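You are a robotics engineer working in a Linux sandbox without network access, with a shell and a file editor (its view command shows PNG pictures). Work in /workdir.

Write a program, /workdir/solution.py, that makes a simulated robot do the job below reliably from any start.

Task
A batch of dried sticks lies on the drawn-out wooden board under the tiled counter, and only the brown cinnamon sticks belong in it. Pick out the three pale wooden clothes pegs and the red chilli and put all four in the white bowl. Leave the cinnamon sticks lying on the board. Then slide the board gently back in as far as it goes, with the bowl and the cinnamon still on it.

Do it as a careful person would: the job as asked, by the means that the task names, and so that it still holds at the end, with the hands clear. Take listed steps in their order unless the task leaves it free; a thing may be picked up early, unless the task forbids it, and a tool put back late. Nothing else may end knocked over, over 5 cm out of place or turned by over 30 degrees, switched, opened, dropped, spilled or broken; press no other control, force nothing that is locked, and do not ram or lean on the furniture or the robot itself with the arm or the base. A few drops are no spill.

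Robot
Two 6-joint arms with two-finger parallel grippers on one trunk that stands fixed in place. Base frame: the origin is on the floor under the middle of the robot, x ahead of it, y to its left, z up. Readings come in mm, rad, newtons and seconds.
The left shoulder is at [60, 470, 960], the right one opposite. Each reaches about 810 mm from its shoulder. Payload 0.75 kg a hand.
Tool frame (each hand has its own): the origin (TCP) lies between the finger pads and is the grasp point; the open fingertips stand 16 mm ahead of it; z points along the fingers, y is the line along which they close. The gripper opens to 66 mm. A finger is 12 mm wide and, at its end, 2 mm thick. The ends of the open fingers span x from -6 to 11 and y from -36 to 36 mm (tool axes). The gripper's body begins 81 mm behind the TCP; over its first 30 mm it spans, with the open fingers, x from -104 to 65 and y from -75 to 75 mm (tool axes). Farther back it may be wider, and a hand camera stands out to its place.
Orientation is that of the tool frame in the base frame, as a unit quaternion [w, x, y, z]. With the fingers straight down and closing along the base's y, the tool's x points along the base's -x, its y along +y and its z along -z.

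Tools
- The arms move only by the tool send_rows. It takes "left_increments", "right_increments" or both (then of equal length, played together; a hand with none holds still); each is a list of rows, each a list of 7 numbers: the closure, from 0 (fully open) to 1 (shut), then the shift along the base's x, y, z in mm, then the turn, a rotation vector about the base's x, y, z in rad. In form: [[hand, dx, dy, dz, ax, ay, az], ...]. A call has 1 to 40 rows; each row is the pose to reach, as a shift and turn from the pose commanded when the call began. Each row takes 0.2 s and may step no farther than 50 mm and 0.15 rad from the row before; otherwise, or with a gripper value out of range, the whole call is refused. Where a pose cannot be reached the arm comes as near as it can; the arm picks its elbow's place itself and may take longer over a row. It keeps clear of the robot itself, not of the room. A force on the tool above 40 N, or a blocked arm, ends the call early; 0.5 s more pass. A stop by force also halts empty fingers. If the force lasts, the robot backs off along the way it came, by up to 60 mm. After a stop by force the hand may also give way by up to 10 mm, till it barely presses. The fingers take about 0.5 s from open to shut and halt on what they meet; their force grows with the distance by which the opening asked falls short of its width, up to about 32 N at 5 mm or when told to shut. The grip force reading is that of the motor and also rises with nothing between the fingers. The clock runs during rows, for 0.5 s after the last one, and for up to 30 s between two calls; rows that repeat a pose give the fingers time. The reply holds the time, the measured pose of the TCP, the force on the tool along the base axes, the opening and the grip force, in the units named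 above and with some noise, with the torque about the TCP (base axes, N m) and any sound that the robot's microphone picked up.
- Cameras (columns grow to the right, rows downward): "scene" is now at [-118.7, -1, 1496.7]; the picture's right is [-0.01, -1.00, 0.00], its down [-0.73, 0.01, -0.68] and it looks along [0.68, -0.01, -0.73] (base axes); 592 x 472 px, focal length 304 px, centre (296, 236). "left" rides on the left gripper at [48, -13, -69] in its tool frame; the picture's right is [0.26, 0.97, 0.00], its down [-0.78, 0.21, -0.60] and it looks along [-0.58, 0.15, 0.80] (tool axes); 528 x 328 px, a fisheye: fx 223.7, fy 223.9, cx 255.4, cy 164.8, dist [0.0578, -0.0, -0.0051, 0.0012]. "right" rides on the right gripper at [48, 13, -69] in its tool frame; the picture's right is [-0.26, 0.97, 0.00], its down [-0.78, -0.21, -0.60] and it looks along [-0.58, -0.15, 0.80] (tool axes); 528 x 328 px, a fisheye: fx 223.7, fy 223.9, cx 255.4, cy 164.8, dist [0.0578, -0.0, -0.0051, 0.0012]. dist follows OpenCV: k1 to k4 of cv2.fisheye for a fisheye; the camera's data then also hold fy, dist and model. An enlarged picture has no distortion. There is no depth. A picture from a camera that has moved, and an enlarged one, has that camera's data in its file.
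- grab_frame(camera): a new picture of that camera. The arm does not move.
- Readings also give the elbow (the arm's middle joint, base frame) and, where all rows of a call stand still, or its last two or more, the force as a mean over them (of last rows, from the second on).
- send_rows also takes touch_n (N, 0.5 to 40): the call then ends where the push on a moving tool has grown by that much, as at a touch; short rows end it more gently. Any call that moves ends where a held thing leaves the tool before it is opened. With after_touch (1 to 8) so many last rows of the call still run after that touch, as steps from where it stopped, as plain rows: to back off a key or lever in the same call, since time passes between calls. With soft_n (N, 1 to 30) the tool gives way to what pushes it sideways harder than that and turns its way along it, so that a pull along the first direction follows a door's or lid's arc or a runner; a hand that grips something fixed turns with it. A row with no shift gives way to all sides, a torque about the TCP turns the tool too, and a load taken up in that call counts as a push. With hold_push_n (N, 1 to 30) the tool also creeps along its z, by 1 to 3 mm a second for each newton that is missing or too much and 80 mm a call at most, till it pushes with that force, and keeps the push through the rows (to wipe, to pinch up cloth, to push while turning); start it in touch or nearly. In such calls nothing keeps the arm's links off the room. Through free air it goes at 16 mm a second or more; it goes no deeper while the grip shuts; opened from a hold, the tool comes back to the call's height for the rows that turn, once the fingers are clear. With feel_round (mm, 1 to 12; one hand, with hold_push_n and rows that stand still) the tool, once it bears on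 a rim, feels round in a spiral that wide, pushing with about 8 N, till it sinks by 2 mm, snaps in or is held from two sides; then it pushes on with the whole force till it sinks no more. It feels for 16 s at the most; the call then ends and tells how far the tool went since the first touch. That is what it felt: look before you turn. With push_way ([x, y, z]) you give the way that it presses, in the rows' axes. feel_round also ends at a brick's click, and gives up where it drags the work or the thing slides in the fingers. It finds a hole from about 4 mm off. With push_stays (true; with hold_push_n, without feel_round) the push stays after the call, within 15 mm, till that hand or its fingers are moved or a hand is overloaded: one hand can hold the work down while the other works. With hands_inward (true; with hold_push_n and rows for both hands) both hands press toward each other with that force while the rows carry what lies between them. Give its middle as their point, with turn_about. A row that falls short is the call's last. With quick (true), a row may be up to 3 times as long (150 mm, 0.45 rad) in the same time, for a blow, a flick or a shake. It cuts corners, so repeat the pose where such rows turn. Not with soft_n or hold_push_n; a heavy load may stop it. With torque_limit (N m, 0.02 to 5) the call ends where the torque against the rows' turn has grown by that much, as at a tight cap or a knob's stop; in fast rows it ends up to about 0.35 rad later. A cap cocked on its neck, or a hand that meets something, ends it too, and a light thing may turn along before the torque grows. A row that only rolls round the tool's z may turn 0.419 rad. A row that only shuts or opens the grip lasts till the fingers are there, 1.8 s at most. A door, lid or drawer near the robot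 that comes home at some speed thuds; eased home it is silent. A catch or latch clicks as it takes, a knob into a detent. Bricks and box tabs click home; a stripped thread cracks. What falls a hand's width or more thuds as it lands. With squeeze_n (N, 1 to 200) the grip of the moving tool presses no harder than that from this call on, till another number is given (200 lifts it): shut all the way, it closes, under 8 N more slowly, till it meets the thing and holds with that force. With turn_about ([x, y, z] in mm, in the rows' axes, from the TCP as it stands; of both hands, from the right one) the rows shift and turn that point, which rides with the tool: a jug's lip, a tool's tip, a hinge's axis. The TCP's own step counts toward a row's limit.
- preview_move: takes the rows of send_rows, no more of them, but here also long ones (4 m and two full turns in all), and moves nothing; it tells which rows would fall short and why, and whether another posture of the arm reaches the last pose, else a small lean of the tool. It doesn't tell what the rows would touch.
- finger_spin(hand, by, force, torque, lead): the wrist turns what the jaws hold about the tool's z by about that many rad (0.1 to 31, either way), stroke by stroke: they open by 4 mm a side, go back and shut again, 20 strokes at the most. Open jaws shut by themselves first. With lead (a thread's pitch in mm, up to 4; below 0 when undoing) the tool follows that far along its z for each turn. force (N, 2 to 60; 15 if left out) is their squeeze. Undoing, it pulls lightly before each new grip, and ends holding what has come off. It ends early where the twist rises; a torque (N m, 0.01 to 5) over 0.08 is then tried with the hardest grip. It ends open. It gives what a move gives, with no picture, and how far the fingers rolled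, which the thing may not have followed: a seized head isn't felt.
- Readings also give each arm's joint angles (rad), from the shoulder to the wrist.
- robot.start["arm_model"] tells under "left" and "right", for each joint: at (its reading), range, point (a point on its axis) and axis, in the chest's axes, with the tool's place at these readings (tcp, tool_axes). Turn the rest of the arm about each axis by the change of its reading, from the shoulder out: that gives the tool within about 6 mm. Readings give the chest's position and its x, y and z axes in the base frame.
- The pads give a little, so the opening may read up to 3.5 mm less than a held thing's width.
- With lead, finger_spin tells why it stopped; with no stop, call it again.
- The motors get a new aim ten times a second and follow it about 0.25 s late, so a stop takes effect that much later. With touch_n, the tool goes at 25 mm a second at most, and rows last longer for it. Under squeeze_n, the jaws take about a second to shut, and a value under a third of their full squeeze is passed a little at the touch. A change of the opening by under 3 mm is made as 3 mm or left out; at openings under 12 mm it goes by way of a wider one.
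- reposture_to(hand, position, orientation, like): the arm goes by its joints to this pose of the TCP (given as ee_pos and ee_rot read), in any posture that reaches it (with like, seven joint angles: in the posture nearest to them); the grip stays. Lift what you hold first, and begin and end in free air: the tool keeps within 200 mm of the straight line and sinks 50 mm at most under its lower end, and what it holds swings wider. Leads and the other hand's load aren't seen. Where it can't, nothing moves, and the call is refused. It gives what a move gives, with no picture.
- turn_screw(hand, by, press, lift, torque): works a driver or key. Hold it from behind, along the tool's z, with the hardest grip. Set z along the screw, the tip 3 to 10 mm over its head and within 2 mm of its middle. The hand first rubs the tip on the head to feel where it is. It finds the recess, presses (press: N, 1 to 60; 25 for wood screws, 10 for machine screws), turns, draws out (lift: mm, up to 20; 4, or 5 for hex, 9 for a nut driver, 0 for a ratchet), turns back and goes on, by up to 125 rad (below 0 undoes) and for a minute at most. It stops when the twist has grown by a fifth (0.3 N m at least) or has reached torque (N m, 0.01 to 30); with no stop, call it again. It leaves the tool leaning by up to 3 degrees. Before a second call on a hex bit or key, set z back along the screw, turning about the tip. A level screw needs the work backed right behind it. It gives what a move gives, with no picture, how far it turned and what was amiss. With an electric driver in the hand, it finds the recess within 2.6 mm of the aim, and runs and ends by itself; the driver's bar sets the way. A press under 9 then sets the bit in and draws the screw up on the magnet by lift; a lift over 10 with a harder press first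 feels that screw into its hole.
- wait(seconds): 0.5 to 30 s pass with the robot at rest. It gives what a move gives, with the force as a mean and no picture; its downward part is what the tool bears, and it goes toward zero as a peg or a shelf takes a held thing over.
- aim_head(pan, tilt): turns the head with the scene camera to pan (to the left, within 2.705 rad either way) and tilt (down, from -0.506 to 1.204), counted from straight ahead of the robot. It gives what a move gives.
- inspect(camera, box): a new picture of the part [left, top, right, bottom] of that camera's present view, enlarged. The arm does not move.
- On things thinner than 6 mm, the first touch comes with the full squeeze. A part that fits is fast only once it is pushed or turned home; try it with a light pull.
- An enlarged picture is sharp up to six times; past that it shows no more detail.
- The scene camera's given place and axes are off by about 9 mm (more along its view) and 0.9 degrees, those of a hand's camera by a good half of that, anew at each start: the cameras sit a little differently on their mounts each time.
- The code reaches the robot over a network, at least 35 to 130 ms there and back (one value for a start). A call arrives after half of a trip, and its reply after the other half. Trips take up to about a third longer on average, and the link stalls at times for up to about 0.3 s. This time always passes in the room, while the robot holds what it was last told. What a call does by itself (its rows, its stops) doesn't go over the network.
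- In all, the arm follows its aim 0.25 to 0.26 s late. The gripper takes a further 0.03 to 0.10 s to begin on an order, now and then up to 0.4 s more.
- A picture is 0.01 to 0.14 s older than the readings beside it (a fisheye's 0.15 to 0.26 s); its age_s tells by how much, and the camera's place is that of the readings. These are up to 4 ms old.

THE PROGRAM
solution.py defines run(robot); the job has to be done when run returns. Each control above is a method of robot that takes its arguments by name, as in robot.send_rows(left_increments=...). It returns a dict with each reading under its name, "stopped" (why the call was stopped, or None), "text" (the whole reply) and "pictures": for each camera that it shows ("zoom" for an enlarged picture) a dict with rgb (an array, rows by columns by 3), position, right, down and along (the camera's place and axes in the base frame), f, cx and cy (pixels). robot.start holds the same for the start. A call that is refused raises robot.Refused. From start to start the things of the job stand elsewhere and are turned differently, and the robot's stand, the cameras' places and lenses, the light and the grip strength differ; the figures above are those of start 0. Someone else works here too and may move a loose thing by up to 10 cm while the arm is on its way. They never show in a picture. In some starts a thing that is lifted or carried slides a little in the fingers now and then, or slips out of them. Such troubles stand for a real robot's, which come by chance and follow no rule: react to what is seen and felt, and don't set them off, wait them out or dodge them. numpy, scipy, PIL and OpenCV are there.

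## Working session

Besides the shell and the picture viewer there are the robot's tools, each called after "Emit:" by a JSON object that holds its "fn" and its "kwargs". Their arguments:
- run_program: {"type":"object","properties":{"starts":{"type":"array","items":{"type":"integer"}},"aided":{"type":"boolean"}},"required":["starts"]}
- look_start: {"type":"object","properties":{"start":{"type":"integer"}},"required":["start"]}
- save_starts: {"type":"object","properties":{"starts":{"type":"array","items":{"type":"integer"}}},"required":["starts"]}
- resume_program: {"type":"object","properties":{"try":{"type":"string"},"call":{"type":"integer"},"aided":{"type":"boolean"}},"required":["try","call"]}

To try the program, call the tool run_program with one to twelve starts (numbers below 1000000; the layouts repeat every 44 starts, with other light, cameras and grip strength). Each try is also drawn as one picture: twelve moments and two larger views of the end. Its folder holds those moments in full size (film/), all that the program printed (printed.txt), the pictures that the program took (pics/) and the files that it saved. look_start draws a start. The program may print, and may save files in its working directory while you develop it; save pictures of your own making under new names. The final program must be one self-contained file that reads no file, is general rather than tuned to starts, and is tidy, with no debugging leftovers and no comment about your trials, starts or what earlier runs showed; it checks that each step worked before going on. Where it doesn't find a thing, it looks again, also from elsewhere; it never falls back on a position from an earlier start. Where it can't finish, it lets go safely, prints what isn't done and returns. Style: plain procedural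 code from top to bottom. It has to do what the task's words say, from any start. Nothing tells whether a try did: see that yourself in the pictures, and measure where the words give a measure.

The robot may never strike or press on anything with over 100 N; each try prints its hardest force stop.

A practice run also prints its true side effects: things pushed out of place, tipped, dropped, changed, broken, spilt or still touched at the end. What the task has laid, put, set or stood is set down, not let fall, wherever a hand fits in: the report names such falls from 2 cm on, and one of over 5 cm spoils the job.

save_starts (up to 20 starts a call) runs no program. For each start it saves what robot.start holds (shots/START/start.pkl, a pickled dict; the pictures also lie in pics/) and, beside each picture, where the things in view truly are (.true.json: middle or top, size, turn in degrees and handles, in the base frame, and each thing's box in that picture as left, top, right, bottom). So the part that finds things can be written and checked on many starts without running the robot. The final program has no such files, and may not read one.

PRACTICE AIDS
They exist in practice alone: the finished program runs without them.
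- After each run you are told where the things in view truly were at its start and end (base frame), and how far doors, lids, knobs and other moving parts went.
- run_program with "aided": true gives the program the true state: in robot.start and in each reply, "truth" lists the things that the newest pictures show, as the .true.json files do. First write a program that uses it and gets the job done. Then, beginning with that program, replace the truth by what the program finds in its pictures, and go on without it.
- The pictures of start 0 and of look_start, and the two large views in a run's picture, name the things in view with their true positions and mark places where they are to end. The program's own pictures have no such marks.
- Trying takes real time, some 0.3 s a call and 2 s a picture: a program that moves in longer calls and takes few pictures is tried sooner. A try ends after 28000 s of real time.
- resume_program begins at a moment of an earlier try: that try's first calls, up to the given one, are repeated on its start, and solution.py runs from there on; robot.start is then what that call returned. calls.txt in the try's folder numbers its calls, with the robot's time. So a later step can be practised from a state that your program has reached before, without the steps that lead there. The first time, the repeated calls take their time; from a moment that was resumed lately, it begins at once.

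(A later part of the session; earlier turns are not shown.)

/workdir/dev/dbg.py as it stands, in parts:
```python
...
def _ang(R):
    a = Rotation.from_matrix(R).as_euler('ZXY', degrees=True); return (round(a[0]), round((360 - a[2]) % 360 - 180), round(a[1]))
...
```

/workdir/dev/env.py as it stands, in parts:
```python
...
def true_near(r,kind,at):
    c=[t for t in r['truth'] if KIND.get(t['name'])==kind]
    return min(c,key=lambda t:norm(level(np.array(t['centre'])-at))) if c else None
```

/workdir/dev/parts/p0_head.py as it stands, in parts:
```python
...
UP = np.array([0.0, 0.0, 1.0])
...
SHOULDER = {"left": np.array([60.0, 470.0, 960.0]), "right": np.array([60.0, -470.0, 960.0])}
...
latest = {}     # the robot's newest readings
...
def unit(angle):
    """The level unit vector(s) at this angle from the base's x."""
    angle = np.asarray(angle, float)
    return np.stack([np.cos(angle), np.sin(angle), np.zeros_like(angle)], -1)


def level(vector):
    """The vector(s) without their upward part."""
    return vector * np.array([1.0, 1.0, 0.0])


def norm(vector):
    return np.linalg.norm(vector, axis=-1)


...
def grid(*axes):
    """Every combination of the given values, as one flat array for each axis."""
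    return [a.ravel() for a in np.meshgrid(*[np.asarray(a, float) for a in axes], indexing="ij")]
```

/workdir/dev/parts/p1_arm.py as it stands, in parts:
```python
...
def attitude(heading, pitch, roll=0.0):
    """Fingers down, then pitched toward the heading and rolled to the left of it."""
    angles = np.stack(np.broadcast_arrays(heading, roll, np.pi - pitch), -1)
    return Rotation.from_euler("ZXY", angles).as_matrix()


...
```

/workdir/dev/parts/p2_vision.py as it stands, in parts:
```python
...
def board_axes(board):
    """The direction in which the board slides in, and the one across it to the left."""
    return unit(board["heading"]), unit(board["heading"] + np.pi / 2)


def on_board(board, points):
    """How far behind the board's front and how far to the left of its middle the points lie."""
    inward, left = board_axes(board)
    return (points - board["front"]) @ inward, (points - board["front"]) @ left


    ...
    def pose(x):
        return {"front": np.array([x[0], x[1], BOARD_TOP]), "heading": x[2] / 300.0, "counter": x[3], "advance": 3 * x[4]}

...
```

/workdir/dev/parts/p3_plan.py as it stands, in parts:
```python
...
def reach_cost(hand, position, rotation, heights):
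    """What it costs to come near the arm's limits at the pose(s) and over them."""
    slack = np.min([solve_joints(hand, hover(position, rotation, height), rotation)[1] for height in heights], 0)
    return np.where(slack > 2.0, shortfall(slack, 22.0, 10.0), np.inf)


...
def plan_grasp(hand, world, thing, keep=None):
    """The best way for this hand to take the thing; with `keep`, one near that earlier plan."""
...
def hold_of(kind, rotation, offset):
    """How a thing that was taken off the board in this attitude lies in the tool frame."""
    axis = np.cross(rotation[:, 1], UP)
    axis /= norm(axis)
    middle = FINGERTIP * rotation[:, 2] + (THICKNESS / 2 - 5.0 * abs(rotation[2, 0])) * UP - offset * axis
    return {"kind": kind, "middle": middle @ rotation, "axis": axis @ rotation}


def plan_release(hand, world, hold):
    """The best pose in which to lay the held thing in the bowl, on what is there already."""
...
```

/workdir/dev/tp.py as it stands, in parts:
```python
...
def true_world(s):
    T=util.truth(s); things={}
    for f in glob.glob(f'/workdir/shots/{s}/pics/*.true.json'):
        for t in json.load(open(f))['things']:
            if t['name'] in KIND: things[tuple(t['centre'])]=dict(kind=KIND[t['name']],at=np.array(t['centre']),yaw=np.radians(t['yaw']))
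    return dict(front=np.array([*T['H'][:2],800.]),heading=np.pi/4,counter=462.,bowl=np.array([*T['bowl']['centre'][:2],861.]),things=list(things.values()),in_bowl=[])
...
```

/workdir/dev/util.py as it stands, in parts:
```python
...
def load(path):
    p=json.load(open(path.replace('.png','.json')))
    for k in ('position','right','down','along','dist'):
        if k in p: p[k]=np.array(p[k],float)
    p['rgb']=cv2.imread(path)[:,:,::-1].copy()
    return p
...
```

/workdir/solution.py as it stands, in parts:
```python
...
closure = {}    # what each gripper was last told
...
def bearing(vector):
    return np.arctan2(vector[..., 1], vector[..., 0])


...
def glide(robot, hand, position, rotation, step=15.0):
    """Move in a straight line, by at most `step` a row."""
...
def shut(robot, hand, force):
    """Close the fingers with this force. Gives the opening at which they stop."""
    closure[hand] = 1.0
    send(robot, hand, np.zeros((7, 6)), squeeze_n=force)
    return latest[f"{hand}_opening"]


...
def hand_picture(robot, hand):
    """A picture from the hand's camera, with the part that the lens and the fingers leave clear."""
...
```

```bash
cd /workdir; ls runs; ls runs/015_start9; grep -v "^< find_things\|^< survey\|^< measure\|^< settle\|^> settle" runs/015_start9/log.txt | grep -n "draw_bowl" ; grep -v "^< find_things\|^< survey\|^< measure\|^< settle\|^> settle" runs/015_start9/log.txt | awk '/> draw_bowl/{c++} c>=1' | cut -c1-230 | head -120
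```

```text
002_start1
005_start0
006_start0
007_start0
008_start0
009_start24
010_start24
011_start1
012_start14
012_start20
012_start22
012_start23
012_start29
012_start3
012_start33
012_start38
012_start41
012_start43
012_start7
012_start9
013_start24
014_start15
015_start1
015_start26
015_start41
015_start9
calls.txt
film
film.png
log.txt
pics
printed.txt
rec.pkl
solution.py
202:> draw_bowl []
238:< draw_bowl True
331:> draw_bowl []
359:< draw_bowl True
365:> draw_bowl []
367:< draw_bowl False
> draw_bowl []
< plan_bowl_spot [473.1 -77.5 861. ]
< plan_rim_grasp {hand=left position=[581.9 109.3 860. ] rotation=(-90, 14, 22) side=[-1.  0.  0.] cost=1.64}
< plan_rim_grasp {hand=right position=[731.9 109.3 860. ] rotation=(-90, 0, -14) side=[1. 0. 0.] cost=inf}
   #109 t161 l n18 d[ 300.7 -310.3 -207.6] a[  8.5 -25.8 -90.2] -> [550.1 131.8 934.3] F[-10.4   8.4   0.2] op54.1 g0.0  
      TRUTH chilli[672, 96, 810]-40.0 bowl[671, 98, 830]-52.0 peg[671, 98, 822]-32.0 peg[660, 86, 823]-33.0T56 peg[719, -93, 805]80.0 board[728, 144, 786]199.9 stick[795, 3, 804]-45.0 stick[830, 38, 804]-45.0
   #110 grab_frame {'camera': 'left'}
< find_bowl [[659.9 130.7 861. ], 0.59]
   #111 t162 l n4 d[ 25.9   4.8 -34.3] a[ 0.  -1.3 -0.5] -> [572.7 133.9 897.9] F[-16.3  10.5   0.4] op54.1 g0.0  
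      TRUTH chilli[672, 96, 810]-40.0 bowl[671, 98, 830]-52.0 peg[671, 98, 822]-32.0 peg[660, 86, 823]-33.0T56 peg[719, -93, 805]80.0 board[728, 144, 786]199.9 stick[795, 3, 804]-45.0 stick[830, 38, 804]-45.0
   #112 grab_frame {'camera': 'left'}
< find_bowl [[663.6 130.5 861. ], 0.48]
   #113 t163 l n2 d[11.1 -0.2 -7.9] a[-0.3 -0.2  0.4] -> [584.4 133.8 888.6] F[-17.5  10.7  -0.5] op54.1 g0.0  
> lower [left, [588.6 130.5 860. ], (-90, 14, 22)]
   #114 t165 l n4 d[  4.2  -3.3 -11.4] a[-0.1  0.   0.2] -> [588.9 130.7 877.2] F[-17.5  11.1   0.7] op54.1 g0.0  
   #115 t166 l n3 d[-0.3 -0.2 -6.9] a[-0.3 -0.2  0.3] -> [591.5 129.  876.2] F[ 3.1 -2.6  6.2] op54.1 g0.1  
   #116 t167 l n3 d[-2.9  1.5 -6.5] a[0.7 0.9 0. ] -> [588.8 131.6 869.2] F[ 2.1 -1.8  5.3] op54.1 g0.0  
   #117 t168 l n2 d[-0.2 -1.1 -4. ] a[ 0.3  0.2 -0.6] -> [586.6 132.2 861.5] F[-17.1  11.3  -0.4] op54.1 g0.0  
   #118 t169 l n2 d[ 2.  -1.7 -4. ] a[-0.5 -0.8 -0.2] -> [589.5 129.7 858.7] F[-6.5  4.8  2.8] op54.1 g0.1  
< lower -1.30
   #119 t173 l n7 d[0. 0. 0.] a[0. 0. 0.] -> [589.9 129.2 858.2] F[-7.1  3.8  2.5] op5.4 g31.0  
< shut 5.40
   #120 t174 l n5 d[-15.3 -15.6   0. ] a[0.2 0.2 0.5] -> [578.4 118.5 853.5] F[1.4 1.7 0.3] op5.4 g31.2  
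   #121 t176 l n6 d[-19.1 -20.4   4.7] a[-0.5 -0.1 -0.7] -> [559.3  99.4 848.4] F[ 18.2 -10.9  -1.2] op5.8 g31.8  
   #122 t177 l n5 d[-15.4 -16.9   9.8] a[-0.6 -0.7 -0.2] -> [542.6  81.3 851.5] F[13.1 -8.5 -4.8] op5.4 g31.5  
   #123 t179 l n5 d[-14.  -14.3   6.7] a[-0.4 -0.5  0.4] -> [526.8  67.3 858.1] F[ 12.9 -10.4  -5.9] op5.1 g30.5  
   #124 t180 l n4 d[-13.5 -15.9   0.1] a[ 0.1  0.  -0.4] -> [512.1  52.  860.1] F[-3.5  5.2 -5.7] op4.8 g29.8  
   #125 t182 l n5 d[-14.1 -16.2  -1.9] a[-0.1 -0.   0.3] -> [498.7  34.8 864.6] F[-5.8  8.3 -3.8] op4.8 g29.3  
   #126 t183 l n5 d[-16.  -14.5  -6.4] a[0.4 0.5 0.3] -> [485.   19.8 868.7] F[-12.5  16.6  -1.1] op3.2 g24.9  
   #127 t185 l n5 d[-17.6 -15.1 -10.5] a[ 0.6  0.8 -0.3] -> [468.1   4.3 860.3] F[-11.1  18.5   1.1] op3.5 g24.4  
   #128 t187 l n5 d[-16.1 -15.2  -2.1] a[ 0.1  0.2 -0.1] -> [452.6 -11.1 858.9] F[-10.5  18.8   1.1] op3.5 g23.6  
   #129 t188 l n5 d[-15.9 -15.3  -0.7] a[ 0.1  0.2 -0.1] -> [437.1 -26.1 858.1] F[-2.4  8.   2.7] op3.5 g24.4  
   #130 t190 l n5 d[-15.7 -15.9   0.1] a[-0.3 -0.2  0.3] -> [421.6 -41.3 856.9] F[-9.2 21.   1.3] op3.5 g24.4  
   #131 t191 l n5 d[-15.5 -16.2   1.3] a[-0.2  0.1 -0.1] -> [405.3 -58.1 858.4] F[-9.8 20.7  0.3] op3.5 g24.6  
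   #132 t193 l n3 d[0. 0. 0.] a[0. 0. 0.] -> [403.9 -59.4 859.1] F[-7.7 17.9  1.6] op53.8 g0.4  
   #133 t195 l n7 d[-8.6 13.3 79.3] a[0. 0. 0.] -> [394.4 -45.6 911. ] F[ 1.9 -0.3 -7.1] op53.4 g0.0  
< draw_bowl True
   #134 t199 l n18 d[-144.4  485.6  199. ] a[-6.7 26.1 91.6] -> [ 254.5  432.6 1145.3] F[ 9.1 -4.   7.1] op53.4 g0.0  
      TRUTH chilli[470, -28, 810]16.0 bowl[471, -31, 830]-3.0 peg[469, -28, 822]25.0 peg[468, -46, 822]20.0T51 peg[718, -93, 805]80.0 board[728, 144, 786]200.0
   #135 inspect {'camera': 'scene', 'box': [169, 164, 393, 314]}
< find_bowl [[474.3 -42.3 861. ], 0.87]
< choose [16.50, {kind=peg at=[706.8 -82.7 806. ] yaw=1.41 fit=0.61 tried=[]}, {hand=right position=[ 694.3 -111.   817.9] rotation=(46, 45, -8) opening=46.00 offset=-21.60 cost=6.35}, True]
> close_in [{kind=peg at=[706.8 -82.7 806. ] yaw=1.41 fit=0.61 tried=[]}, {hand=right position=[ 694.3 -111.   817.9] rotation=(46, 45, -8) opening=46.00 offset=-21.60 cost=6.35}]
   #136 t205 r n19 d[ 374.3  274.9 -193.7] a[  9.8 -46.1  46.1] -> [ 619.8 -168.3  914.5] F[-18.   -9.1   2.2] op46.1 g0.1  
      TRUTH chilli[470, -28, 810]16.0 bowl[471, -31, 830]-3.0 peg[469, -28, 822]25.0 peg[468, -46, 822]20.0T51 peg[718, -93, 805]80.0 board[728, 144, 786]200.0 stick[795, 3, 804]-45.0 stick[830, 38, 804]-45.0
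   #137 grab_frame {'camera': 'right'}
< find_again {kind=peg at=[729.6 -86.7 806. ] yaw=1.32 fit=0.74}
   #138 t207 r n6 d[ 53.8  17.7 -40.7] a[10.9 -0.5 -5.2] -> [ 670.8 -148.5  872.8] F[-20.   -7.1   5.8] op46.1 g0.0  
      TRUTH chilli[470, -28, 810]16.0 bowl[471, -31, 830]-3.0 peg[469, -28, 822]25.0 peg[468, -46, 822]20.0T51 peg[718, -93, 805]80.0 board[728, 144, 786]200.0 stick[795, 3, 804]-45.0 stick[830, 38, 804]-45.0
   #139 grab_frame {'camera': 'right'}
< find_again {kind=peg at=[739.8 -71.7 806. ] yaw=1.31 fit=0.75}
< close_in None
   #140 t209 r n6 d[-10.8  -5.7  61.1] a[0. 0. 0.] -> [ 664.  -153.2  910. ] F[23.7  8.7 -6.2] op46.1 g0.1  
   #141 t213 r n16 d[-414.  -286.8  200. ] a[-17.9  48.5 -37.3] -> [ 255.1 -437.7 1142.3] F[11.4  2.3  9.2] op46.1 g0.2  
      TRUTH chilli[470, -28, 810]16.0 bowl[471, -31, 830]-3.0 peg[469, -28, 822]25.0 peg[468, -46, 822]20.0T51 peg[718, -93, 805]80.0 board[728, 144, 786]200.0
   #142 inspect {'camera': 'scene', 'box': [169, 164, 393, 314]}
< find_bowl [[474.3 -42.4 861. ], 0.87]
< choose [19.21, {kind=peg at=[710.9 -82.8 806. ] yaw=1.41 fit=0.63 tried=[right]}, {hand=right position=[ 698.4 -111.1  817.9] rotation=(46, 45, -8) opening=46.00 offset=-21.60 cost=7.05}, True]
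> close_in [{kind=peg at=[710.9 -82.8 806. ] yaw=1.41 fit=0.63 tried=[right]}, {hand=right position=[ 698.4 -111.1  817.9] rotation=(46, 45, -8) opening=46.00 offset=-21.60 cost=7.05}]
   #143 t219 r n19 d[ 373.2  272.2 -219.4] a[ 10.6 -43.3  45.5] -> [ 622.6 -172.4  915.3] F[-19.   -9.    2.1] op46.1 g0.1  
      TRUTH chilli[470, -28, 810]16.0 bowl[471, -31, 830]-3.0 peg[469, -28, 822]25.0 peg[468, -46, 822]20.0T51 peg[718, -93, 805]80.0 board[728, 144, 786]200.0 stick[795, 3, 804]-45.0 stick[830, 38, 804]-45.0
   #144 grab_frame {'camera': 'right'}
< find_again {kind=peg at=[730.8 -86.8 806. ] yaw=1.31 fit=0.76}
   #145 t221 r n6 d[ 52.   21.9 -41.5] a[10.4 -1.3 -4.8] -> [ 673.7 -146.8  873. ] F[-20.5  -8.1   5.9] op46.1 g0.0  
      TRUTH chilli[470, -28, 810]16.0 bowl[471, -31, 830]-3.0 peg[469, -28, 822]25.0 peg[468, -46, 822]20.0T51 peg[718, -93, 805]80.0 board[728, 144, 786]200.0 stick[795, 3, 804]-45.0 stick[830, 38, 804]-45.0
   #146 grab_frame {'camera': 'right'}
< find_again {kind=peg at=[739.5 -71.8 806. ] yaw=1.30 fit=0.72}
< close_in None
   #147 t223 r n6 d[-10.8  -5.7  60.8] a[0. 0. 0.] -> [ 665.5 -152.2  910.1] F[24.7 10.8 -6.1] op46.1 g0.0  
   #148 t227 r n16 d[-415.5 -287.8  199.9] a[-17.6  48.8 -37.3] -> [ 255.  -438.3 1144.2] F[10.9  2.9  9.3] op46.1 g0.0  
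      TRUTH chilli[470, -28, 810]16.0 bowl[471, -31, 830]-3.0 peg[469, -28, 822]25.0 peg[468, -46, 822]20.0T51 peg[718, -93, 805]80.0 board[728, 144, 786]200.0
   #149 inspect {'camera': 'scene', 'box': [169, 164, 393, 314]}
< find_bowl [[474.3 -42.4 861. ], 0.87]
< choose [26.06, {kind=peg at=[714.7 -82.9 806. ] yaw=1.41 fit=0.63 tried=[right, right]}, {hand=right position=[ 702.2 -111.2  817.9] rotation=(46, 45, -8) opening=46.00 offset=-21.60 cost=7.91}, True]
> close_in [{kind=peg at=[714.7 -82.9 806. ] yaw=1.41 fit=0.63 tried=[right, right]}, {hand=right position=[ 702.2 -111.2  817.9] rotation=(46, 45, -8) opening=46.00 offset=-21.60 cost=7.91}]
   #150 t233 r n19 d[ 377.   272.8 -221.3] a[ 10.5 -43.5  46. ] -> [ 623.  -172.2  913.9] F[-18.1  -9.3   3.2] op46.1 g0.1  
      TRUTH chilli[470, -28, 810]16.0 bowl[471, -31, 830]-3.0 peg[469, -28, 822]25.0 peg[468, -46, 822]20.0T51 peg[718, -93, 805]80.0 board[728, 144, 786]200.0 stick[795, 3, 804]-45.0 stick[830, 38, 804]-45.0
   #151 grab_frame {'camera': 'right'}
< find_again {kind=peg at=[730.6 -86.8 806. ] yaw=1.31 fit=0.75}
   #152 t235 r n6 d[ 53.6  25.  -36. ] a[ 0.1 -1.  -5.1] -> [ 678.9 -144.5  875.8] F[-26.5 -13.8   0.5] op46.1 g0.0  
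      TRUTH chilli[470, -28, 810]16.0 bowl[471, -31, 830]-3.0 peg[469, -28, 822]25.0 peg[468, -46, 822]20.0T51 peg[718, -93, 805]80.0 board[728, 144, 786]200.0 stick[795, 3, 804]-45.0 stick[830, 38, 804]-45.0
   #153 grab_frame {'camera': 'right'}
< find_again {kind=peg at=[733.  -86.7 806. ] yaw=1.31 fit=0.79}
   #154 t237 r n4 d[ 24.5   8.4 -32. ] a[10.8  0.4  0.4] -> [ 703.1 -135.2  845.3] F[-27.  -10.    4.2] op46.1 g0.0  
      TRUTH chilli[470, -28, 810]16.0 bowl[471, -31, 830]-3.0 peg[469, -28, 822]25.0 peg[468, -46, 822]20.0T51 peg[718, -93, 805]80.0 board[728, 144, 786]200.0 stick[795, 3, 804]-45.0 stick[830, 38, 804]-45.0
   #155 grab_frame {'camera': 'right'}
< find_again {kind=peg at=[739.9 -84.7 806. ] yaw=1.30 fit=0.68}
< close_in {hand=right position=[ 721.4 -123.9  813.8] rotation=(39, 52, 0) opening=46.00 offset=-32.40 cost=13.86}
> pick [{kind=peg at=[739.9 -84.7 806. ] yaw=1.30 fit=0.63 tried=[right, right]}, {hand=right position=[ 721.4 -123.9  813.8] rotation=(39, 52, 0) opening=46.00 offset=-32.40 cost=13.86}]
> lower [right, [ 721.4 -123.9  799.8], (39, 52, 0)]
   #156 t239 r n6 d[ 18.3  11.3 -12. ] a[-0.1 -0.5 -1. ] -> [ 722.7 -127.1  832.2] F[-31.3 -13.7   6.2] op46.1 g0.0  
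   #157 t240 r n4 d[ -1.3   3.2 -12. ] a[-0.1  0.1  0.1] -> [ 723.4 -122.1  829.1] F[-30.2 -11.    8.5] op46.1 g0.0  
   #158 t241 r n4 d[ -2.   -1.8 -11.7] a[-0.5  0.6  0.2] -> [ 724.8 -122.1  828.1] F[25.8  9.7  6.9] op45.8 g0.0  
   #159 t243 r n3 d[ -3.4  -1.8 -11.3] a[-1.   1.2  0.5] -> [ 723.3 -120.8  828.1] F[ 1.7  0.4 11.7] op45.8 g0.0  
   #160 t243 r n1 d[ 0.   0.  30.9] a[0. 0. 0.] -> [ 716.  -124.5  819.2] F[28.3 10.9 -2.5] op45.8 g0.1  
< lower 19.41
   #161 t246 r n7 d[0. 0. 0.] a[0. 0. 0.] -> [ 713.4 -123.4  818.6] F[ 0.   1.  -0.4] op11.2 g18.6  
< shut 11.20
   #162 t249 r n9 d[-20.5 -10.9 115.8] a[0. 0. 0.] -> [ 695.5 -133.6  912.8] F[14.7  6.8 -7.2] op11.2 g18.6  
< pick {kind=peg middle=[-22.5   0.   39.4] axis=[-0.6  0.   0.8]}
> put_in_bowl [right, {kind=peg middle=[-22.5   0.   39.4] axis=[-0.6  0.   0.8]}]
   #163 t252 r n12 d[-305.6   67.3   59.9] a[ -4.5   6.  -14. ] -> [394.7 -65.2 995.3] F[12.1 14.8 -0.9] op11.2 g18.7  
      TRUTH chilli[470, -28, 810]16.0 bowl[471, -31, 830]-3.0 peg[469, -28, 822]25.0 peg[468, -46, 822]20.0T51 peg[421, -49, 980]28.0T8 board[728, 144, 786]200.0 stick[795, 3, 804]-45.0
   #164 grab_frame {'camera': 'right'}
< find_bowl [[473.1 -29.  861. ], 0.70]
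   #165 t254 r n6 d[ 14.5   6.8 -67.6] a[1.1 2.3 0.5] -> [405.4 -59.7 947.6] F[0.1 3.  5.6] op11.2 g18.7  
   #166 t255 r n3 d[  3.8   1.3 -19.9] a[-1.6  1.3  0.2] -> [406.7 -61.9 922. ] F[-10.5 -13.6   0.2] op11.2 g18.6  
      TRUTH chilli[470, -28, 810]16.0 bowl[471, -31, 830]-3.0 peg[469, -28, 822]25.0 peg[468, -46, 822]20.0T51 peg[432, -46, 905]29.0T10 board[728, 144, 786]200.0 stick[795, 3, 804]-45.0
   #167 grab_frame {'camera': 'right'}
< find_bowl [[475.9 -31.9 861. ], 0.41]
   #168 t256 r n4 d[ 27.6  12.3 -24.3] a[ 0.7 -0.8 -0.4] -> [433.7 -51.  896. ] F[-11.4 -13.5   2.2] op11.2 g18.3  
> lower [right, [443.3 -45.1 867.7], (26, 40, 0)]
   #169 t258 r n4 d[  9.6   5.9 -11.3] a[0.2 0.1 0.1] -> [444.5 -43.8 886.4] F[-6.3 -7.6  4.1] op11.2 g18.9  
   #170 t259 r n3 d[-1.2 -1.3 -7.5] a[-0.7  0.2 -0.2] -> [444.7 -44.5 880.6] F[-3.3 -4.7  3.7] op11.2 g18.9  
   #171 t260 r n2 d[-1.4 -0.6 -5.2] a[-0.2  0.  -0.2] -> [445.4 -44.6 877.5] F[0.7 0.1 5.5] op11.2 g18.9  
   #172 t261 r n2 d[-2.1 -0.5 -4. ] a[-0.3  0.2  0.6] -> [443.3 -44.3 874.7] F[1.4 4.6 4.8] op11.2 g18.9  
   #173 t262 r n2 d[ 0.  -0.8 -4. ] a[-0.1  0.1 -0.1] -> [442.7 -44.6 870.2] F[0.  0.1 4.7] op11.2 g18.4  
   #174 t263 r n2 d[ 0.6 -0.5 -4. ] a[ 0.3 -0.2 -0.1] -> [443.  -45.2 866.6] F[1.5 4.6 5.5] op11.2 g19.0  
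< lower -1.12
   #175 t264 r n3 d[0. 0. 0.] a[0. 0. 0.] -> [443.7 -45.1 866.2] F[1.1 3.9 6.8] op24.0 g0.0  
```

```bash
cd /workdir/dev; cat > t_sag.py <<'EOF'
from env import *
for run in sys.argv[1:]:
    D=pickle.load(open(run+'/rec.pkl','rb')); C=D['calls']; print(run)
    for i,(n,h,rows,r) in enumerate(C):
        if len(rows)==7 and rows[0][0]==1.0 and not np.any(np.array(rows)[:,1:]):
            out=[]
            for j in (i-2,i-1,i):
                latest.update(C[j][3]); p,R=pose(h); out.append((p+16*R[:,2])[2]-5*abs(R[2,0])-800)
            w=p-200*R[:,2]-SHOULDER[h]
            fa=[x for x in D['rec'] if x['name']=='find_again' and x['call']<n][-1:]
            e=''
            if fa and out[-1]<35:
                t=true_near(fa[0],fa[0]['result']['kind'],fa[0]['result']['at'])
                if t:
                    d=fa[0]['result']['at']-np.array(t['centre']); o=level(p-SHOULDER[h]); o/=norm(o)
                    e=f"seen-true radial {d@o:.0f} tang {d@np.cross(UP,o):.0f}"
            print(f"  #{n} {h[0]} span {norm(w):.0f} pitch {np.degrees(np.arccos(-R[2,2])):.0f} tipz {np.array(out)} op {r[h+'_opening']} {e}")
EOF
python3 t_sag.py ../runs/015_* ../runs/014_* ../runs/013_*
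```

```text
../runs/015_start1
  #20 r span 567 pitch 28 tipz [-1.2 -1.3 -1.8] op 11.5 seen-true radial -3 tang -3
  #57 r span 581 pitch 41 tipz [-5.4 -5.6 -2.4] op 11.5 seen-true radial 0 tang -2
  #86 r span 550 pitch 22 tipz [49.1 45.9 42. ] op 3.6 
  #104 l span 502 pitch 20 tipz [3.2 3.3 2.9] op 11.2 seen-true radial 10 tang -4
  #137 r span 585 pitch 39 tipz [-3.  -2.7 -2.7] op 11.2 seen-true radial 1 tang 3
  #185 l span 581 pitch 35 tipz [8.7 8.7 6.2] op 11.5 seen-true radial 7 tang 7
  #214 r span 578 pitch 28 tipz [-0.8 -0.9 -1.2] op 11.2 seen-true radial 0 tang -4
../runs/015_start26
  #22 r span 583 pitch 43 tipz [3.9 3.5 2.8] op 11.5 seen-true radial 3 tang -18
  #53 r span 585 pitch 45 tipz [1.6 1.6 0.9] op 11.4 seen-true radial 10 tang -20
  #85 r span 588 pitch 38 tipz [-5.6 -8.2 -3.4] op 11.7 seen-true radial -2 tang -5
  #117 r span 547 pitch 22 tipz [47.4 43.5 38.4] op 3.4 
  #136 l span 521 pitch 20 tipz [1.9 2.  2.1] op 11.0 seen-true radial 11 tang 1
  #168 r span 581 pitch 39 tipz [-4.7 -5.2 -5.2] op 11.2 seen-true radial -3 tang -1
../runs/015_start41
  #20 l span 549 pitch 45 tipz [-3.6 -3.9 -4.1] op 11.3 seen-true radial -13 tang -3
  #53 r span 533 pitch 20 tipz [-1.9 -1.9 -2.1] op 11.1 seen-true radial -6 tang -14
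  #83 r span 574 pitch 34 tipz [ 0.2  0.2 -0.2] op 11.1 seen-true radial 8 tang -6
  #116 l span 488 pitch 20 tipz [-2.  -1.9 -1.9] op 11.1 seen-true radial 4 tang -5
  #142 r span 497 pitch 21 tipz [51.4 45.9 42.3] op 3.5 
../runs/015_start9
  #26 l span 416 pitch 20 tipz [6.1 5.8 4.9] op 11.5 seen-true radial -7 tang 10
  #60 l span 501 pitch 20 tipz [-0.2 -0.3 -1. ] op 11.2 seen-true radial -15 tang 8
  #91 l span 482 pitch 28 tipz [-2.3 -2.6 -3.3] op 11.2 seen-true radial -21 tang 7
  #119 l span 548 pitch 26 tipz [45.9 43.2 42.7] op 5.4 
  #161 r span 593 pitch 49 tipz [14.5  5.1  4.4] op 11.2 seen-true radial 23 tang -3
  #191 l span 509 pitch 22 tipz [49.5 46.1 41.9] op 5.4 
../runs/014_start15
  #19 l span 494 pitch 20 tipz [-0.2  0.1 -0.6] op 11.3 seen-true radial -4 tang 3
  #46 l span 475 pitch 20 tipz [12.7 11.9 15.5] op 0.0 seen-true radial 12 tang 1
  #64 l span 481 pitch 20 tipz [13.8 12.5 13. ] op 11.0 seen-true radial 10 tang 2
  #97 l span 483 pitch 20 tipz [3.9 4.3 4.1] op 11.0 seen-true radial 6 tang -6
  #130 r span 568 pitch 28 tipz [1.  1.  0.2] op 11.0 seen-true radial 4 tang -3
  #159 r span 566 pitch 22 tipz [47.9 42.2 38.6] op 5.8 
  #181 r span 492 pitch 22 tipz [47.  42.3 40.4] op 0.3 Traceback (most recent call last):
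  File "/workdir/dev/t_sag.py", line 3, in <module>
    D=pickle.load(open(run+'/rec.pkl','rb')); C=D['calls']; print(run)
                  ~~~~^^^^^^^^^^^^^^^^^^^^^
FileNotFoundError: [Errno 2] No such file or directory: '../runs/013_start24/rec.pkl'
```

```bash
cd /workdir; grep -v "^< find_things\|^< survey\|^< measure\|^< settle\|^> settle" runs/015_start1/log.txt | awk '/#15[3-9] /{c=1} /#166 /{c=0} c' | cut -c1-260 | head -60; cat dev/tp.py; cat dev/s2.py | head -30
```

```text
   #153 t226 r n4 d[-4.8 -3.6 29.9] a[0. 0. 0.] -> [561.7 -89.1 938.6] F[ -0.4  -0.3 -10.2] op24.1 g0.1  
< put_in_bowl True
   #154 t230 r n15 d[-311.7 -350.9  171.4] a[ -8.9  26.8 -36.6] -> [ 256.5 -435.8 1145.5] F[10.   3.5  7.9] op24.1 g0.1  
      TRUTH chilli[590, -66, 810]39.0 bowl[589, -67, 830]58.0 peg[589, -67, 833]-154.0T1 peg[595, 93, 805]49.0 peg[586, -66, 822]39.0 board[765, 181, 786]198.1
   #155 inspect {'camera': 'scene', 'box': [147, 152, 384, 308]}
< find_bowl [[587.6 -62.2 861. ], 0.86]
< choose [21.05, {kind=peg at=[599.   87.7 806. ] yaw=0.84 fit=0.76 tried=[]}, {hand=right position=[565.7  58.5 813.8] rotation=(24, 52, 0) opening=46.00 offset=-32.40 cost=10.90}, True]
> close_in [{kind=peg at=[599.   87.7 806. ] yaw=0.84 fit=0.76 tried=[]}, {hand=right position=[565.7  58.5 813.8] rotation=(24, 52, 0) opening=46.00 offset=-32.40 cost=10.90}]
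   #156 t237 r n22 d[ 207.4  449.2 -226.7] a[ 10.5 -48.6  22.4] -> [458.    5.4 911.2] F[ -9.  -14.8   2.7] op46.1 g0.0  
   #157 t237 r n1 d[0. 0. 0.] a[0. 0. 0.] -> [458.1   5.9 911. ] F[ -7.3 -13.5   3.8] op46.1 g0.1  
      TRUTH chilli[590, -66, 810]39.0 bowl[589, -67, 830]58.0 peg[589, -67, 833]-154.0T1 peg[595, 93, 805]49.0 peg[586, -66, 822]39.0 board[765, 181, 786]198.1 stick[743, -132, 804]-45.0 stick[779, -97, 804]-45.0
   #158 grab_frame {'camera': 'right'}
< find_again {kind=peg at=[618.8  94.8 806. ] yaw=0.85 fit=0.65}
< close_in None
   #159 t242 r n17 d[-208.1 -445.9  199. ] a[-10.1  50.9 -21.7] -> [ 255.2 -433.1 1117.2] F[10.5  3.3  6.6] op46.1 g0.1  
      TRUTH chilli[590, -66, 810]39.0 bowl[589, -67, 830]58.0 peg[589, -67, 833]-154.0T1 peg[595, 93, 805]49.0 peg[586, -66, 822]39.0 board[765, 181, 786]198.1
   #160 inspect {'camera': 'scene', 'box': [147, 152, 384, 308]}
< find_bowl [[587.6 -62.2 861. ], 0.86]
< choose [23.13, {kind=peg at=[599.1  87.8 806. ] yaw=0.84 fit=0.75 tried=[right]}, {hand=right position=[565.9  58.7 813.8] rotation=(24, 52, 0) opening=46.00 offset=-32.40 cost=10.97}, True]
> close_in [{kind=peg at=[599.1  87.8 806. ] yaw=0.84 fit=0.75 tried=[right]}, {hand=right position=[565.9  58.7 813.8] rotation=(24, 52, 0) opening=46.00 offset=-32.40 cost=10.97}]
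   #161 t248 r n22 d[ 208.9  446.7 -198.4] a[ 10.3 -50.6  22. ] -> [459.    6.9 911.2] F[ -9.  -13.9   3.2] op46.1 g0.0  
      TRUTH chilli[590, -66, 810]39.0 bowl[589, -67, 830]58.0 peg[589, -67, 833]-154.0T1 peg[595, 93, 805]49.0 peg[586, -66, 822]39.0 board[765, 181, 786]198.1 stick[743, -132, 804]-45.0 stick[779, -97, 804]-45.0
   #162 grab_frame {'camera': 'right'}
< find_again {kind=peg at=[618.1  94.9 806. ] yaw=0.85 fit=0.68}
< close_in None
   #163 t253 r n17 d[-209.  -446.9  198.8] a[-10.3  50.7 -22.2] -> [ 254.9 -434.4 1117.9] F[9.  3.7 7.7] op46.1 g0.1  
      TRUTH chilli[590, -66, 810]39.0 bowl[589, -67, 830]58.0 peg[589, -67, 833]-154.0T1 peg[595, 93, 805]49.0 peg[586, -66, 822]39.0 board[765, 181, 786]198.1
   #164 inspect {'camera': 'scene', 'box': [147, 152, 384, 308]}
< find_bowl [[587.6 -62.2 861. ], 0.86]
< choose [24.97, {kind=peg at=[599.2  88.7 806. ] yaw=0.84 fit=0.75 tried=[right, right]}, {hand=left position=[590.3  86.7 819.1] rotation=(24, 34, -8) opening=46.00 offset=0.00 cost=2.97}, False]
> draw_bowl []
< plan_bowl_spot None
< draw_bowl False
> close_in [{kind=peg at=[599.2  88.7 806. ] yaw=0.84 fit=0.75 tried=[right, right]}, {hand=left position=[590.3  86.7 819.1] rotation=(24, 34, -8) opening=46.00 offset=0.00 cost=2.97}]
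   #165 t259 l n20 d[ 278.2 -365.  -212.7] a[ -3.7 -36.1  26. ] -> [530.1  78.3 916.3] F[-15.6  19.6  -0.4] op46.1 g0.0  
      TRUTH chilli[590, -66, 810]39.0 bowl[589, -67, 830]58.0 peg[589, -67, 833]-154.0T1 peg[595, 93, 805]49.0 peg[586, -66, 822]39.0 board[765, 181, 786]198.1 stick[743, -132, 804]-45.0 stick[779, -97, 804]-45.0
import sys,time,pickle,json,glob; sys.path.insert(0,'/workdir/dev')
import util
exec(''.join(open(f'/workdir/dev/parts/{n}.py').read() for n in('p0_head','p1_arm','p2_vision','p3_plan')))
KIND={'dolly peg':'peg','dried chilli':'chilli','cinnamon stick':'cinnamon'}
def true_world(s):
    T=util.truth(s); things={}
    for f in glob.glob(f'/workdir/shots/{s}/pics/*.true.json'):
        for t in json.load(open(f))['things']:
            if t['name'] in KIND: things[tuple(t['centre'])]=dict(kind=KIND[t['name']],at=np.array(t['centre']),yaw=np.radians(t['yaw']))
    return dict(front=np.array([*T['H'][:2],800.]),heading=np.pi/4,counter=462.,bowl=np.array([*T['bowl']['centre'][:2],861.]),things=list(things.values()),in_bowl=[])
def ang(R):
    a=Rotation.from_matrix(R).as_euler('ZXY',degrees=True); return round(a[0]),round((180-a[2]+180)%360-180),round(a[1])
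if __name__=='__main__':
  for s in map(int,sys.argv[1:] or range(44)):
    w=true_world(s); t0=time.time(); o=[]
    w['in_bowl']=['chilli']
    rel={h:plan_release(h,w,hold_of('peg',attitude(0.,.45),0.)) for h in SHOULDER}
    o.append('rel '+' '.join(f"{h[0]}{r['cost']:.1f}" for h,r in rel.items()))
    for t in w['things']:
        if t['kind']=='cinnamon': continue
        g={h:plan_grasp(h,w,t) for h in SHOULDER}; b=min(g.values(),key=lambda p:p['cost'])
        a=ang(b['rotation'])
        o.append(f"{t['kind'][0]} {g['left']['cost']:.1f}/{g['right']['cost']:.1f} (s{(a[0]-np.degrees(t['yaw'])+90)%180-90:.0f} p{a[1]} r{a[2]} o{b['offset']:.0f} w{b['opening']:.0f})")
    goal=w['front']+58*board_axes(w)[0]
    o.append('rim '+' '.join(f"{plan_rim_grasp(h,w,goal)['cost']:.1f}" for h in SHOULDER))
    w['bowl']=goal; w['things']=[t for t in w['things'] if t['kind']=='cinnamon']
    p=plan_push('left',w,320); o.append(f"push {p['cost']:.1f} v{on_board(w,p['position'])[1]:.0f} {ang(p['rotation'])[:2]}")
    print(s,len(w['things']),' | '.join(o),f'{time.time()-t0:.1f}s')
exec(open('/workdir/dev/tp.py').read().split("if __name__")[0])
for s in range(44):
    w=true_world(s); u,v=on_board(w,w['bowl'])
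    st=[(round(float(on_board(w,t['at'])[0])),round(float(on_board(w,t['at'])[1])),round(np.degrees(t['yaw'])-45)%180) for t in w['things'] if t['kind']=='cinnamon']
    print(s,round(u),round(v),st)
```

```bash
cd /workdir/dev; nproc; cat > tp2.py <<'EOF'
exec(open('/workdir/dev/tp.py').read().split("if __name__")[0])
for s in range(44):
    w=true_world(s); w['in_bowl']=['chilli']; u,v=on_board(w,w['bowl'])
    rel={h:plan_release(h,w,hold_of('peg',attitude(0.,.45),0.))['cost'] for h in SHOULDER}
    o=[f"u{u:.0f} v{v:.0f} rel {rel['left']:.0f}/{rel['right']:.0f}"]
    for t in w['things']:
        if t['kind']=='cinnamon': continue
        g={h:plan_grasp(h,w,t)['cost'] for h in SHOULDER}; h=min(g,key=g.get)
        old=t['at']; out=level(old-SHOULDER[h]); t['at']=old+22*out/norm(out); far=plan_grasp(h,w,t)['cost']; t['at']=old
        o.append(f"{t['kind'][0]} {g['left']:.0f}/{g['right']:.0f}"+(f"(+22:{far:.0f})" if far>6 else ''))
    print(s,' | '.join(o))
EOF
python3 tp2.py
```

```text
2
0 u291 v3 rel 2/inf | c 0/1 | p 0/inf | p 0/inf | p inf/1
1 u115 v-56 rel inf/3 | c 1/0 | p 0/21 | p 3/14 | p inf/9(+22:11)
2 u282 v4 rel 1/inf | c 0/2 | p 0/5 | p 0/inf | p inf/0
3 u139 v-3 rel 5/1 | c 0/0 | p 0/0 | p 0/inf | p inf/3
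4 u238 v4 rel 5/inf | c 0/0 | p 0/inf | p 0/inf | p inf/0
5 u194 v-38 rel 12/6 | c 1/2 | p 0/inf | p 0/6 | p inf/3
6 u199 v-58 rel 5/7 | c 0/1 | p 0/2 | p 0/2 | p inf/2
7 u231 v-2 rel 5/inf | c 0/1 | p 0/2 | p 0/inf | p 1/1
8 u115 v-1 rel 4/1 | c 0/0 | p 0/10 | p 0/inf | p inf/0
9 u320 v3 rel 6/inf | c 0/1 | p 0/inf | p 1/inf | p inf/7(+22:15)
10 u224 v-53 rel 5/inf | c 0/0 | p 0/1 | p 0/inf | p inf/0
11 u134 v8 rel 3/1 | c 0/1 | p 0/2 | p 1/inf | p inf/0
12 u320 v3 rel 6/inf | c 0/0 | p 0/inf | p 1/inf | p inf/5(+22:10)
13 u120 v12 rel 3/1 | c 0/0 | p 0/3 | p 0/inf | p inf/0
14 u211 v50 rel 1/10 | c 0/0 | p 0/3 | p 0/9 | p inf/1
15 u185 v-3 rel 1/5 | c 0/14 | p 0/1 | p 0/inf | p inf/0
16 u115 v4 rel 4/3 | c 0/inf | p 0/0 | p 0/inf | p inf/1
17 u197 v19 rel 3/6 | c 0/0 | p 0/2 | p 0/inf | p inf/0
18 u211 v3 rel 4/9 | c 0/inf | p 0/0 | p 0/12 | p 7/0
19 u255 v3 rel 1/inf | c 0/2 | p 0/1 | p 0/inf | p inf/0
20 u100 v3 rel 4/1 | c 0/0 | p 0/0 | p 3/inf | p inf/1
21 u281 v4 rel 7/inf | c 0/6 | p 0/inf | p 0/inf | p inf/3(+22:6)
22 u272 v4 rel 5/inf | c 0/1 | p 0/5 | p 0/inf | p inf/0
23 u97 v4 rel 4/2 | c 0/3 | p 0/8 | p 1/inf | p inf/6(+22:9)
24 u76 v3 rel 4/1 | c 0/4 | p 1/inf | p 0/inf | p inf/1
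25 u105 v4 rel 4/2 | c 0/0 | p 0/inf | p 0/12 | p inf/4
26 u110 v-54 rel inf/3 | c 0/4 | p 0/1 | p 0/inf | p inf/10(+22:12)
27 u177 v6 rel 3/4 | c 0/1 | p 0/6 | p 0/inf | p inf/0
28 u221 v-8 rel 1/inf | c 0/7 | p 0/2 | p 0/inf | p inf/0
29 u185 v-25 rel 8/5 | c 0/2 | p 0/2 | p 0/2 | p inf/1
30 u152 v8 rel 3/7 | c 0/0 | p 0/inf | p 1/inf | p inf/4(+22:6)
31 u193 v4 rel 5/inf | c 0/4 | p 0/inf | p 0/inf | p inf/5(+22:8)
32 u215 v-3 rel 5/10 | c 0/0 | p 0/2 | p 0/inf | p inf/0
33 u135 v77 rel 1/5 | c 0/8 | p 0/16 | p 0/inf | p inf/4(+22:8)
34 u143 v51 rel 1/6 | c 0/1 | p 1/13 | p 0/inf | p inf/0
35 u272 v4 rel 5/inf | c 0/0 | p 0/7 | p 0/inf | p inf/0
36 u248 v4 rel 6/inf | c 0/0 | p 0/inf | p 0/inf | p inf/1
37 u177 v18 rel 3/4 | c 0/6 | p 0/inf | p 0/inf | p inf/0
38 u216 v3 rel 4/11 | c 0/0 | p 0/1 | p 0/4 | p inf/0
39 u328 v3 rel 7/inf | c 0/8 | p 0/inf | p 2/inf | p inf/2(+22:6)
40 u256 v4 rel 6/inf | c 0/3 | p 0/inf | p 0/inf | p inf/2
41 u119 v7 rel 3/1 | c 1/inf | p 0/0 | p 0/10 | p inf/0
42 u215 v34 rel 2/10 | c 0/1 | p 0/4 | p 0/14 | p inf/0
43 u95 v65 rel 1/1 | c 0/4 | p 0/9 | p 0/inf | p inf/0
```

```bash
cd /workdir/dev; cat > t_rim.py <<'EOF'
exec(open('/workdir/dev/tp.py').read().split("if __name__")[0])
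for s in (9,39,0,10,21,36):
    w=true_world(s); inward,left=board_axes(w); u0,v0=on_board(w,w['bowl'])
    print(s,'front',w['front'],'u0',round(u0))
    for hand in SHOULDER:
        o=[]
        for u in range(46,340,20):
            c=w['front']+u*inward+v0*left
            way,pitch,roll=grid((-1,1),np.arange(-14,43,7),(8,14,22,30))
            rot=attitude(np.radians(225+90*way),np.radians(pitch),np.radians(way*roll))
            pos=np.tile(level(c)+75*unit(np.radians(225))+860*UP,(len(way),1))
            cost=((roll-22)/8)**2+(pitch/30)**2+reach_cost(hand,pos,rot,(0.,30.,80.))
            i=cost.argmin(); o.append(f"{u}:{cost[i]:.1f}(w{way[i]:.0f} p{pitch[i]:.0f} r{roll[i]:.0f})" if np.isfinite(cost[i]) else f"{u}:-")
        print('  ',hand[0],' '.join(o))
EOF
python3 t_rim.py
```

```text
9 front [ 458. -126.  800.] u0 320
   l 46:8.6(w1 p42 r8) 66:6.0(w1 p42 r14) 86:4.3(w1 p42 r14) 106:3.1(w1 p42 r22) 126:2.3(w1 p42 r22) 146:2.0(w1 p42 r22) 166:2.0(w1 p42 r22) 186:2.0(w1 p42 r22) 206:2.0(w1 p42 r22) 226:2.0(w1 p42 r22) 246:2.0(w1 p42 r22) 266:2.0(w1 p35 r22) 286:2.0(w1 p35 r22) 306:2.0(w1 p42 r22) 326:2.0(w1 p42 r22)
   r 46:0.0(w-1 p0 r22) 66:0.0(w-1 p0 r22) 86:0.0(w-1 p0 r22) 106:0.0(w-1 p0 r22) 126:0.0(w-1 p0 r22) 146:0.0(w-1 p0 r22) 166:0.0(w-1 p0 r22) 186:0.0(w-1 p0 r22) 206:0.6(w-1 p-7 r22) 226:1.0(w-1 p0 r30) 246:- 266:- 286:- 306:- 326:-
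39 front [ 458. -126.  800.] u0 328
   l 46:8.6(w1 p42 r8) 66:6.0(w1 p42 r14) 86:4.3(w1 p42 r14) 106:3.1(w1 p42 r22) 126:2.3(w1 p42 r22) 146:2.0(w1 p42 r22) 166:2.0(w1 p42 r22) 186:2.0(w1 p42 r22) 206:2.0(w1 p42 r22) 226:2.0(w1 p42 r22) 246:2.0(w1 p42 r22) 266:2.0(w1 p35 r22) 286:2.0(w1 p35 r22) 306:2.0(w1 p42 r22) 326:2.0(w1 p42 r22)
   r 46:0.0(w-1 p0 r22) 66:0.0(w-1 p0 r22) 86:0.0(w-1 p0 r22) 106:0.0(w-1 p0 r22) 126:0.0(w-1 p0 r22) 146:0.0(w-1 p0 r22) 166:0.0(w-1 p0 r22) 186:0.0(w-1 p0 r22) 206:0.6(w-1 p-7 r22) 226:1.0(w-1 p0 r30) 246:- 266:- 286:- 306:- 326:-
0 front [458. -55. 800.] u0 291
   l 46:1.4(w1 p35 r22) 66:1.0(w1 p28 r22) 86:0.9(w1 p28 r22) 106:0.9(w1 p28 r22) 126:0.9(w1 p28 r22) 146:0.9(w1 p28 r22) 166:0.9(w1 p28 r22) 186:0.7(w1 p21 r22) 206:0.6(w1 p21 r22) 226:0.6(w1 p21 r22) 246:0.6(w1 p21 r22) 266:0.6(w1 p21 r22) 286:0.7(w1 p21 r22) 306:0.9(w1 p28 r22) 326:0.9(w1 p28 r22)
   r 46:0.0(w-1 p0 r22) 66:0.0(w-1 p0 r22) 86:0.0(w-1 p0 r22) 106:0.0(w-1 p0 r22) 126:0.0(w-1 p0 r22) 146:0.0(w-1 p0 r22) 166:1.0(w-1 p0 r30) 186:2.1(w-1 p0 r30) 206:- 226:- 246:- 266:- 286:- 306:- 326:-
10 front [423. -91. 800.] u0 224
   l 46:- 66:8.7(w1 p42 r8) 86:6.0(w1 p42 r14) 106:4.5(w1 p42 r14) 126:3.3(w1 p42 r22) 146:2.5(w1 p42 r22) 166:2.1(w1 p42 r22) 186:2.0(w1 p42 r22) 206:2.0(w1 p42 r22) 226:2.0(w1 p42 r22) 246:2.0(w1 p42 r22) 266:2.0(w1 p42 r22) 286:2.0(w1 p42 r22) 306:2.0(w1 p42 r22) 326:2.0(w1 p42 r22)
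   r 46:0.0(w-1 p0 r22) 66:0.0(w-1 p0 r22) 86:0.0(w-1 p0 r22) 106:0.0(w-1 p0 r22) 126:0.0(w-1 p0 r22) 146:0.0(w-1 p0 r22) 166:0.0(w-1 p0 r22) 186:0.0(w-1 p0 r22) 206:0.7(w-1 p-7 r22) 226:1.0(w-1 p0 r30) 246:- 266:- 286:- 306:- 326:-
21 front [494. -90. 800.] u0 281
   l 46:3.6(w1 p42 r14) 66:2.5(w1 p42 r22) 86:2.0(w1 p42 r22) 106:2.0(w1 p42 r22) 126:2.0(w1 p42 r22) 146:2.0(w1 p42 r22) 166:2.0(w1 p42 r22) 186:2.0(w1 p42 r22) 206:1.9(w1 p35 r22) 226:1.8(w1 p35 r22) 246:1.9(w1 p35 r22) 266:2.0(w1 p42 r22) 286:2.0(w1 p42 r22) 306:2.0(w1 p42 r22) 326:2.0(w1 p42 r22)
   r 46:0.0(w-1 p0 r22) 66:0.0(w-1 p0 r22) 86:0.0(w-1 p0 r22) 106:0.0(w-1 p0 r22) 126:0.0(w-1 p0 r22) 146:0.0(w-1 p0 r22) 166:1.0(w-1 p0 r30) 186:2.4(w-1 p-7 r30) 206:- 226:- 246:- 266:- 286:- 306:- 326:-
36 front [494. -90. 800.] u0 248
   l 46:3.6(w1 p42 r14) 66:2.5(w1 p42 r22) 86:2.0(w1 p42 r22) 106:2.0(w1 p42 r22) 126:2.0(w1 p42 r22) 146:2.0(w1 p42 r22) 166:2.0(w1 p42 r22) 186:2.0(w1 p42 r22) 206:1.9(w1 p35 r22) 226:1.8(w1 p35 r22) 246:1.9(w1 p35 r22) 266:2.0(w1 p42 r22) 286:2.0(w1 p42 r22) 306:2.0(w1 p42 r22) 326:2.0(w1 p42 r22)
   r 46:0.0(w-1 p0 r22) 66:0.0(w-1 p0 r22) 86:0.0(w-1 p0 r22) 106:0.0(w-1 p0 r22) 126:0.0(w-1 p0 r22) 146:0.0(w-1 p0 r22) 166:1.0(w-1 p0 r30) 186:2.4(w-1 p-7 r30) 206:- 226:- 246:- 266:- 286:- 306:- 326:-
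```

```bash
cd /workdir/dev; cat > mkexp.sh <<'EOF'
#!/bin/bash
# mkexp.sh FILE : parts + FILE (overrides run) + dbg
cd /workdir/dev; cat parts/p[0-4]_*.py > ../solution.py; echo >> ../solution.py; cat $1 >> ../solution.py; cat dbg.py >> ../solution.py
python3 -m py_compile ../solution.py && wc -l ../solution.py; rm -rf ../__pycache__
EOF
chmod +x mkexp.sh; cat > e1.py <<'EOF'

def run(robot):
    latest.update(robot.start); closure.update(left=1-54/66, right=0.0)
    hand='left'
    def look():
        hand_picture(robot, hand)
        b=[t for t in latest['truth'] if 'bowl' in t['name']][0]; p,R=pose(hand)
        print(robot.n, 'tcp', p.round(), _ang(R), 'op', latest['left_opening'], 'bowl', np.round(b['centre']), b.get('yaw'), b.get('tilt'), 'side', round(np.degrees(bearing(p-np.array(b['centre'])))%360))
    look(); shut(robot, hand, 25.0); look()
    start, rotation = pose(hand); shift=np.array([-184.,-187,0])
    for i,share in enumerate(np.linspace(0.0, 1.0, int(norm(shift) / 22.0) + 2)[1:]):
        glide(robot, hand, start + share * shift, rotation, step=7.0); look()
    robot.inspect(camera='scene', box=[230,220,330,300])
EOF
./mkexp.sh e1.py; sed -n 116,121p ../runs/015_start9/calls.txt | cut -c1-150
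```

```text
1185 ../solution.py
116 166.9 s send_rows
117 167.9 s send_rows
118 169.0 s send_rows
119 172.6 s send_rows
120 174.1 s send_rows
121 175.9 s send_rows
```

Emit:
{"fn": "resume_program", "kwargs": {"try": "015_start9", "call": 118, "aided": true}}

```text
start 9: the program ran to its end; ended at 192 s after 28 calls; force stops 0; side effects: bowl was pushed out of place; bowl is still touched; dried chilli was let fall 3 cm into its place; dolly peg was let fall 2 cm into its place; picture: runs/016_start9/film.png
truly, at the start (base frame, mm): dried chilli middle [461.0, 152.0, 806.0], turned -100.0 degrees; soup bowl middle [682.0, 102.0, 830.0], turned -45.0 degrees; dolly peg middle [583.0, 215.0, 805.0], turned -45.0 degrees; dolly peg middle [618.0, 250.0, 805.0], turned -45.0 degrees; dolly peg middle [718.0, -93.0, 805.0], turned 80.0 degrees; pull-out board middle [728.0, 144.0, 786.0], slid to 200.0 (shut 0.0, open 200.0)
truly, at the end (base frame, mm): dried chilli middle [471.0, -40.0, 821.0], turned 3.0 degrees; soup bowl middle [467.0, -43.0, 840.0], turned -13.0 degrees; dolly peg middle [468.0, -43.0, 832.0], turned 7.0 degrees; dolly peg middle [466.0, -58.0, 829.0], turned 9.0 degrees; dolly peg middle [718.0, -93.0, 805.0], turned 80.0 degrees; pull-out board middle [728.0, 144.0, 786.0], slid to 200.0 (shut 0.0, open 200.0); cinnamon stick middle [795.0, 3.0, 804.0], turned -45.0 degrees
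truly, parts that move: pull-out board slides from 0 (shut) to 200 (open) mm: 200 at the start, 199.9 to 200 on the way, 200 at the end
1 tcp [589. 130. 859.] (-90, 14, 22) op 54.1 bowl [671.  98. 830.] -52.0 0 side 159
3 tcp [590. 129. 858.] (-90, 14, 22) op 5.4 bowl [664. 110. 838.] -41.0 13 side 166
5 tcp [578. 119. 853.] (-90, 14, 22) op 5.4 bowl [654. 103. 840.] -40.0 18 side 168
7 tcp [558.  98. 848.] (-91, 13, 22) op 5.8 bowl [634.  84. 843.] -40.0 23 side 170
9 tcp [543.  81. 853.] (-91, 14, 22) op 5.4 bowl [618.  68. 841.] -38.0 19 side 170
11 tcp [527.  68. 858.] (-90, 14, 22) op 5.1 bowl [600.  61. 839.] -33.0 15 side 175
13 tcp [511.  51. 859.] (-90, 14, 22) op 4.8 bowl [582.  47. 839.] -31.0 15 side 177
15 tcp [498.  34. 862.] (-90, 15, 23) op 4.8 bowl [568.  36. 838.] -26.0 14 side 181
17 tcp [484.  20. 868.] (-90, 15, 23) op 3.5 bowl [549.  29. 833.] -16.0 3 side 188
19 tcp [468.   3. 865.] (-90, 15, 23) op 3.2 bowl [534.  13. 835.] -16.0 7 side 188
21 tcp [452. -12. 859.] (-90, 14, 22) op 3.5 bowl [518.   2. 839.] -15.0 15 side 192
23 tcp [437. -26. 858.] (-90, 14, 22) op 3.5 bowl [502. -12. 840.] -14.0 18 side 192
25 tcp [422. -42. 857.] (-91, 14, 22) op 3.5 bowl [485. -27. 841.] -14.0 19 side 193
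27 tcp [404. -59. 859.] (-90, 14, 22) op 3.5 bowl [467. -43. 840.] -13.0 17 side 194
calls 28 clock 191.9 real 101
```

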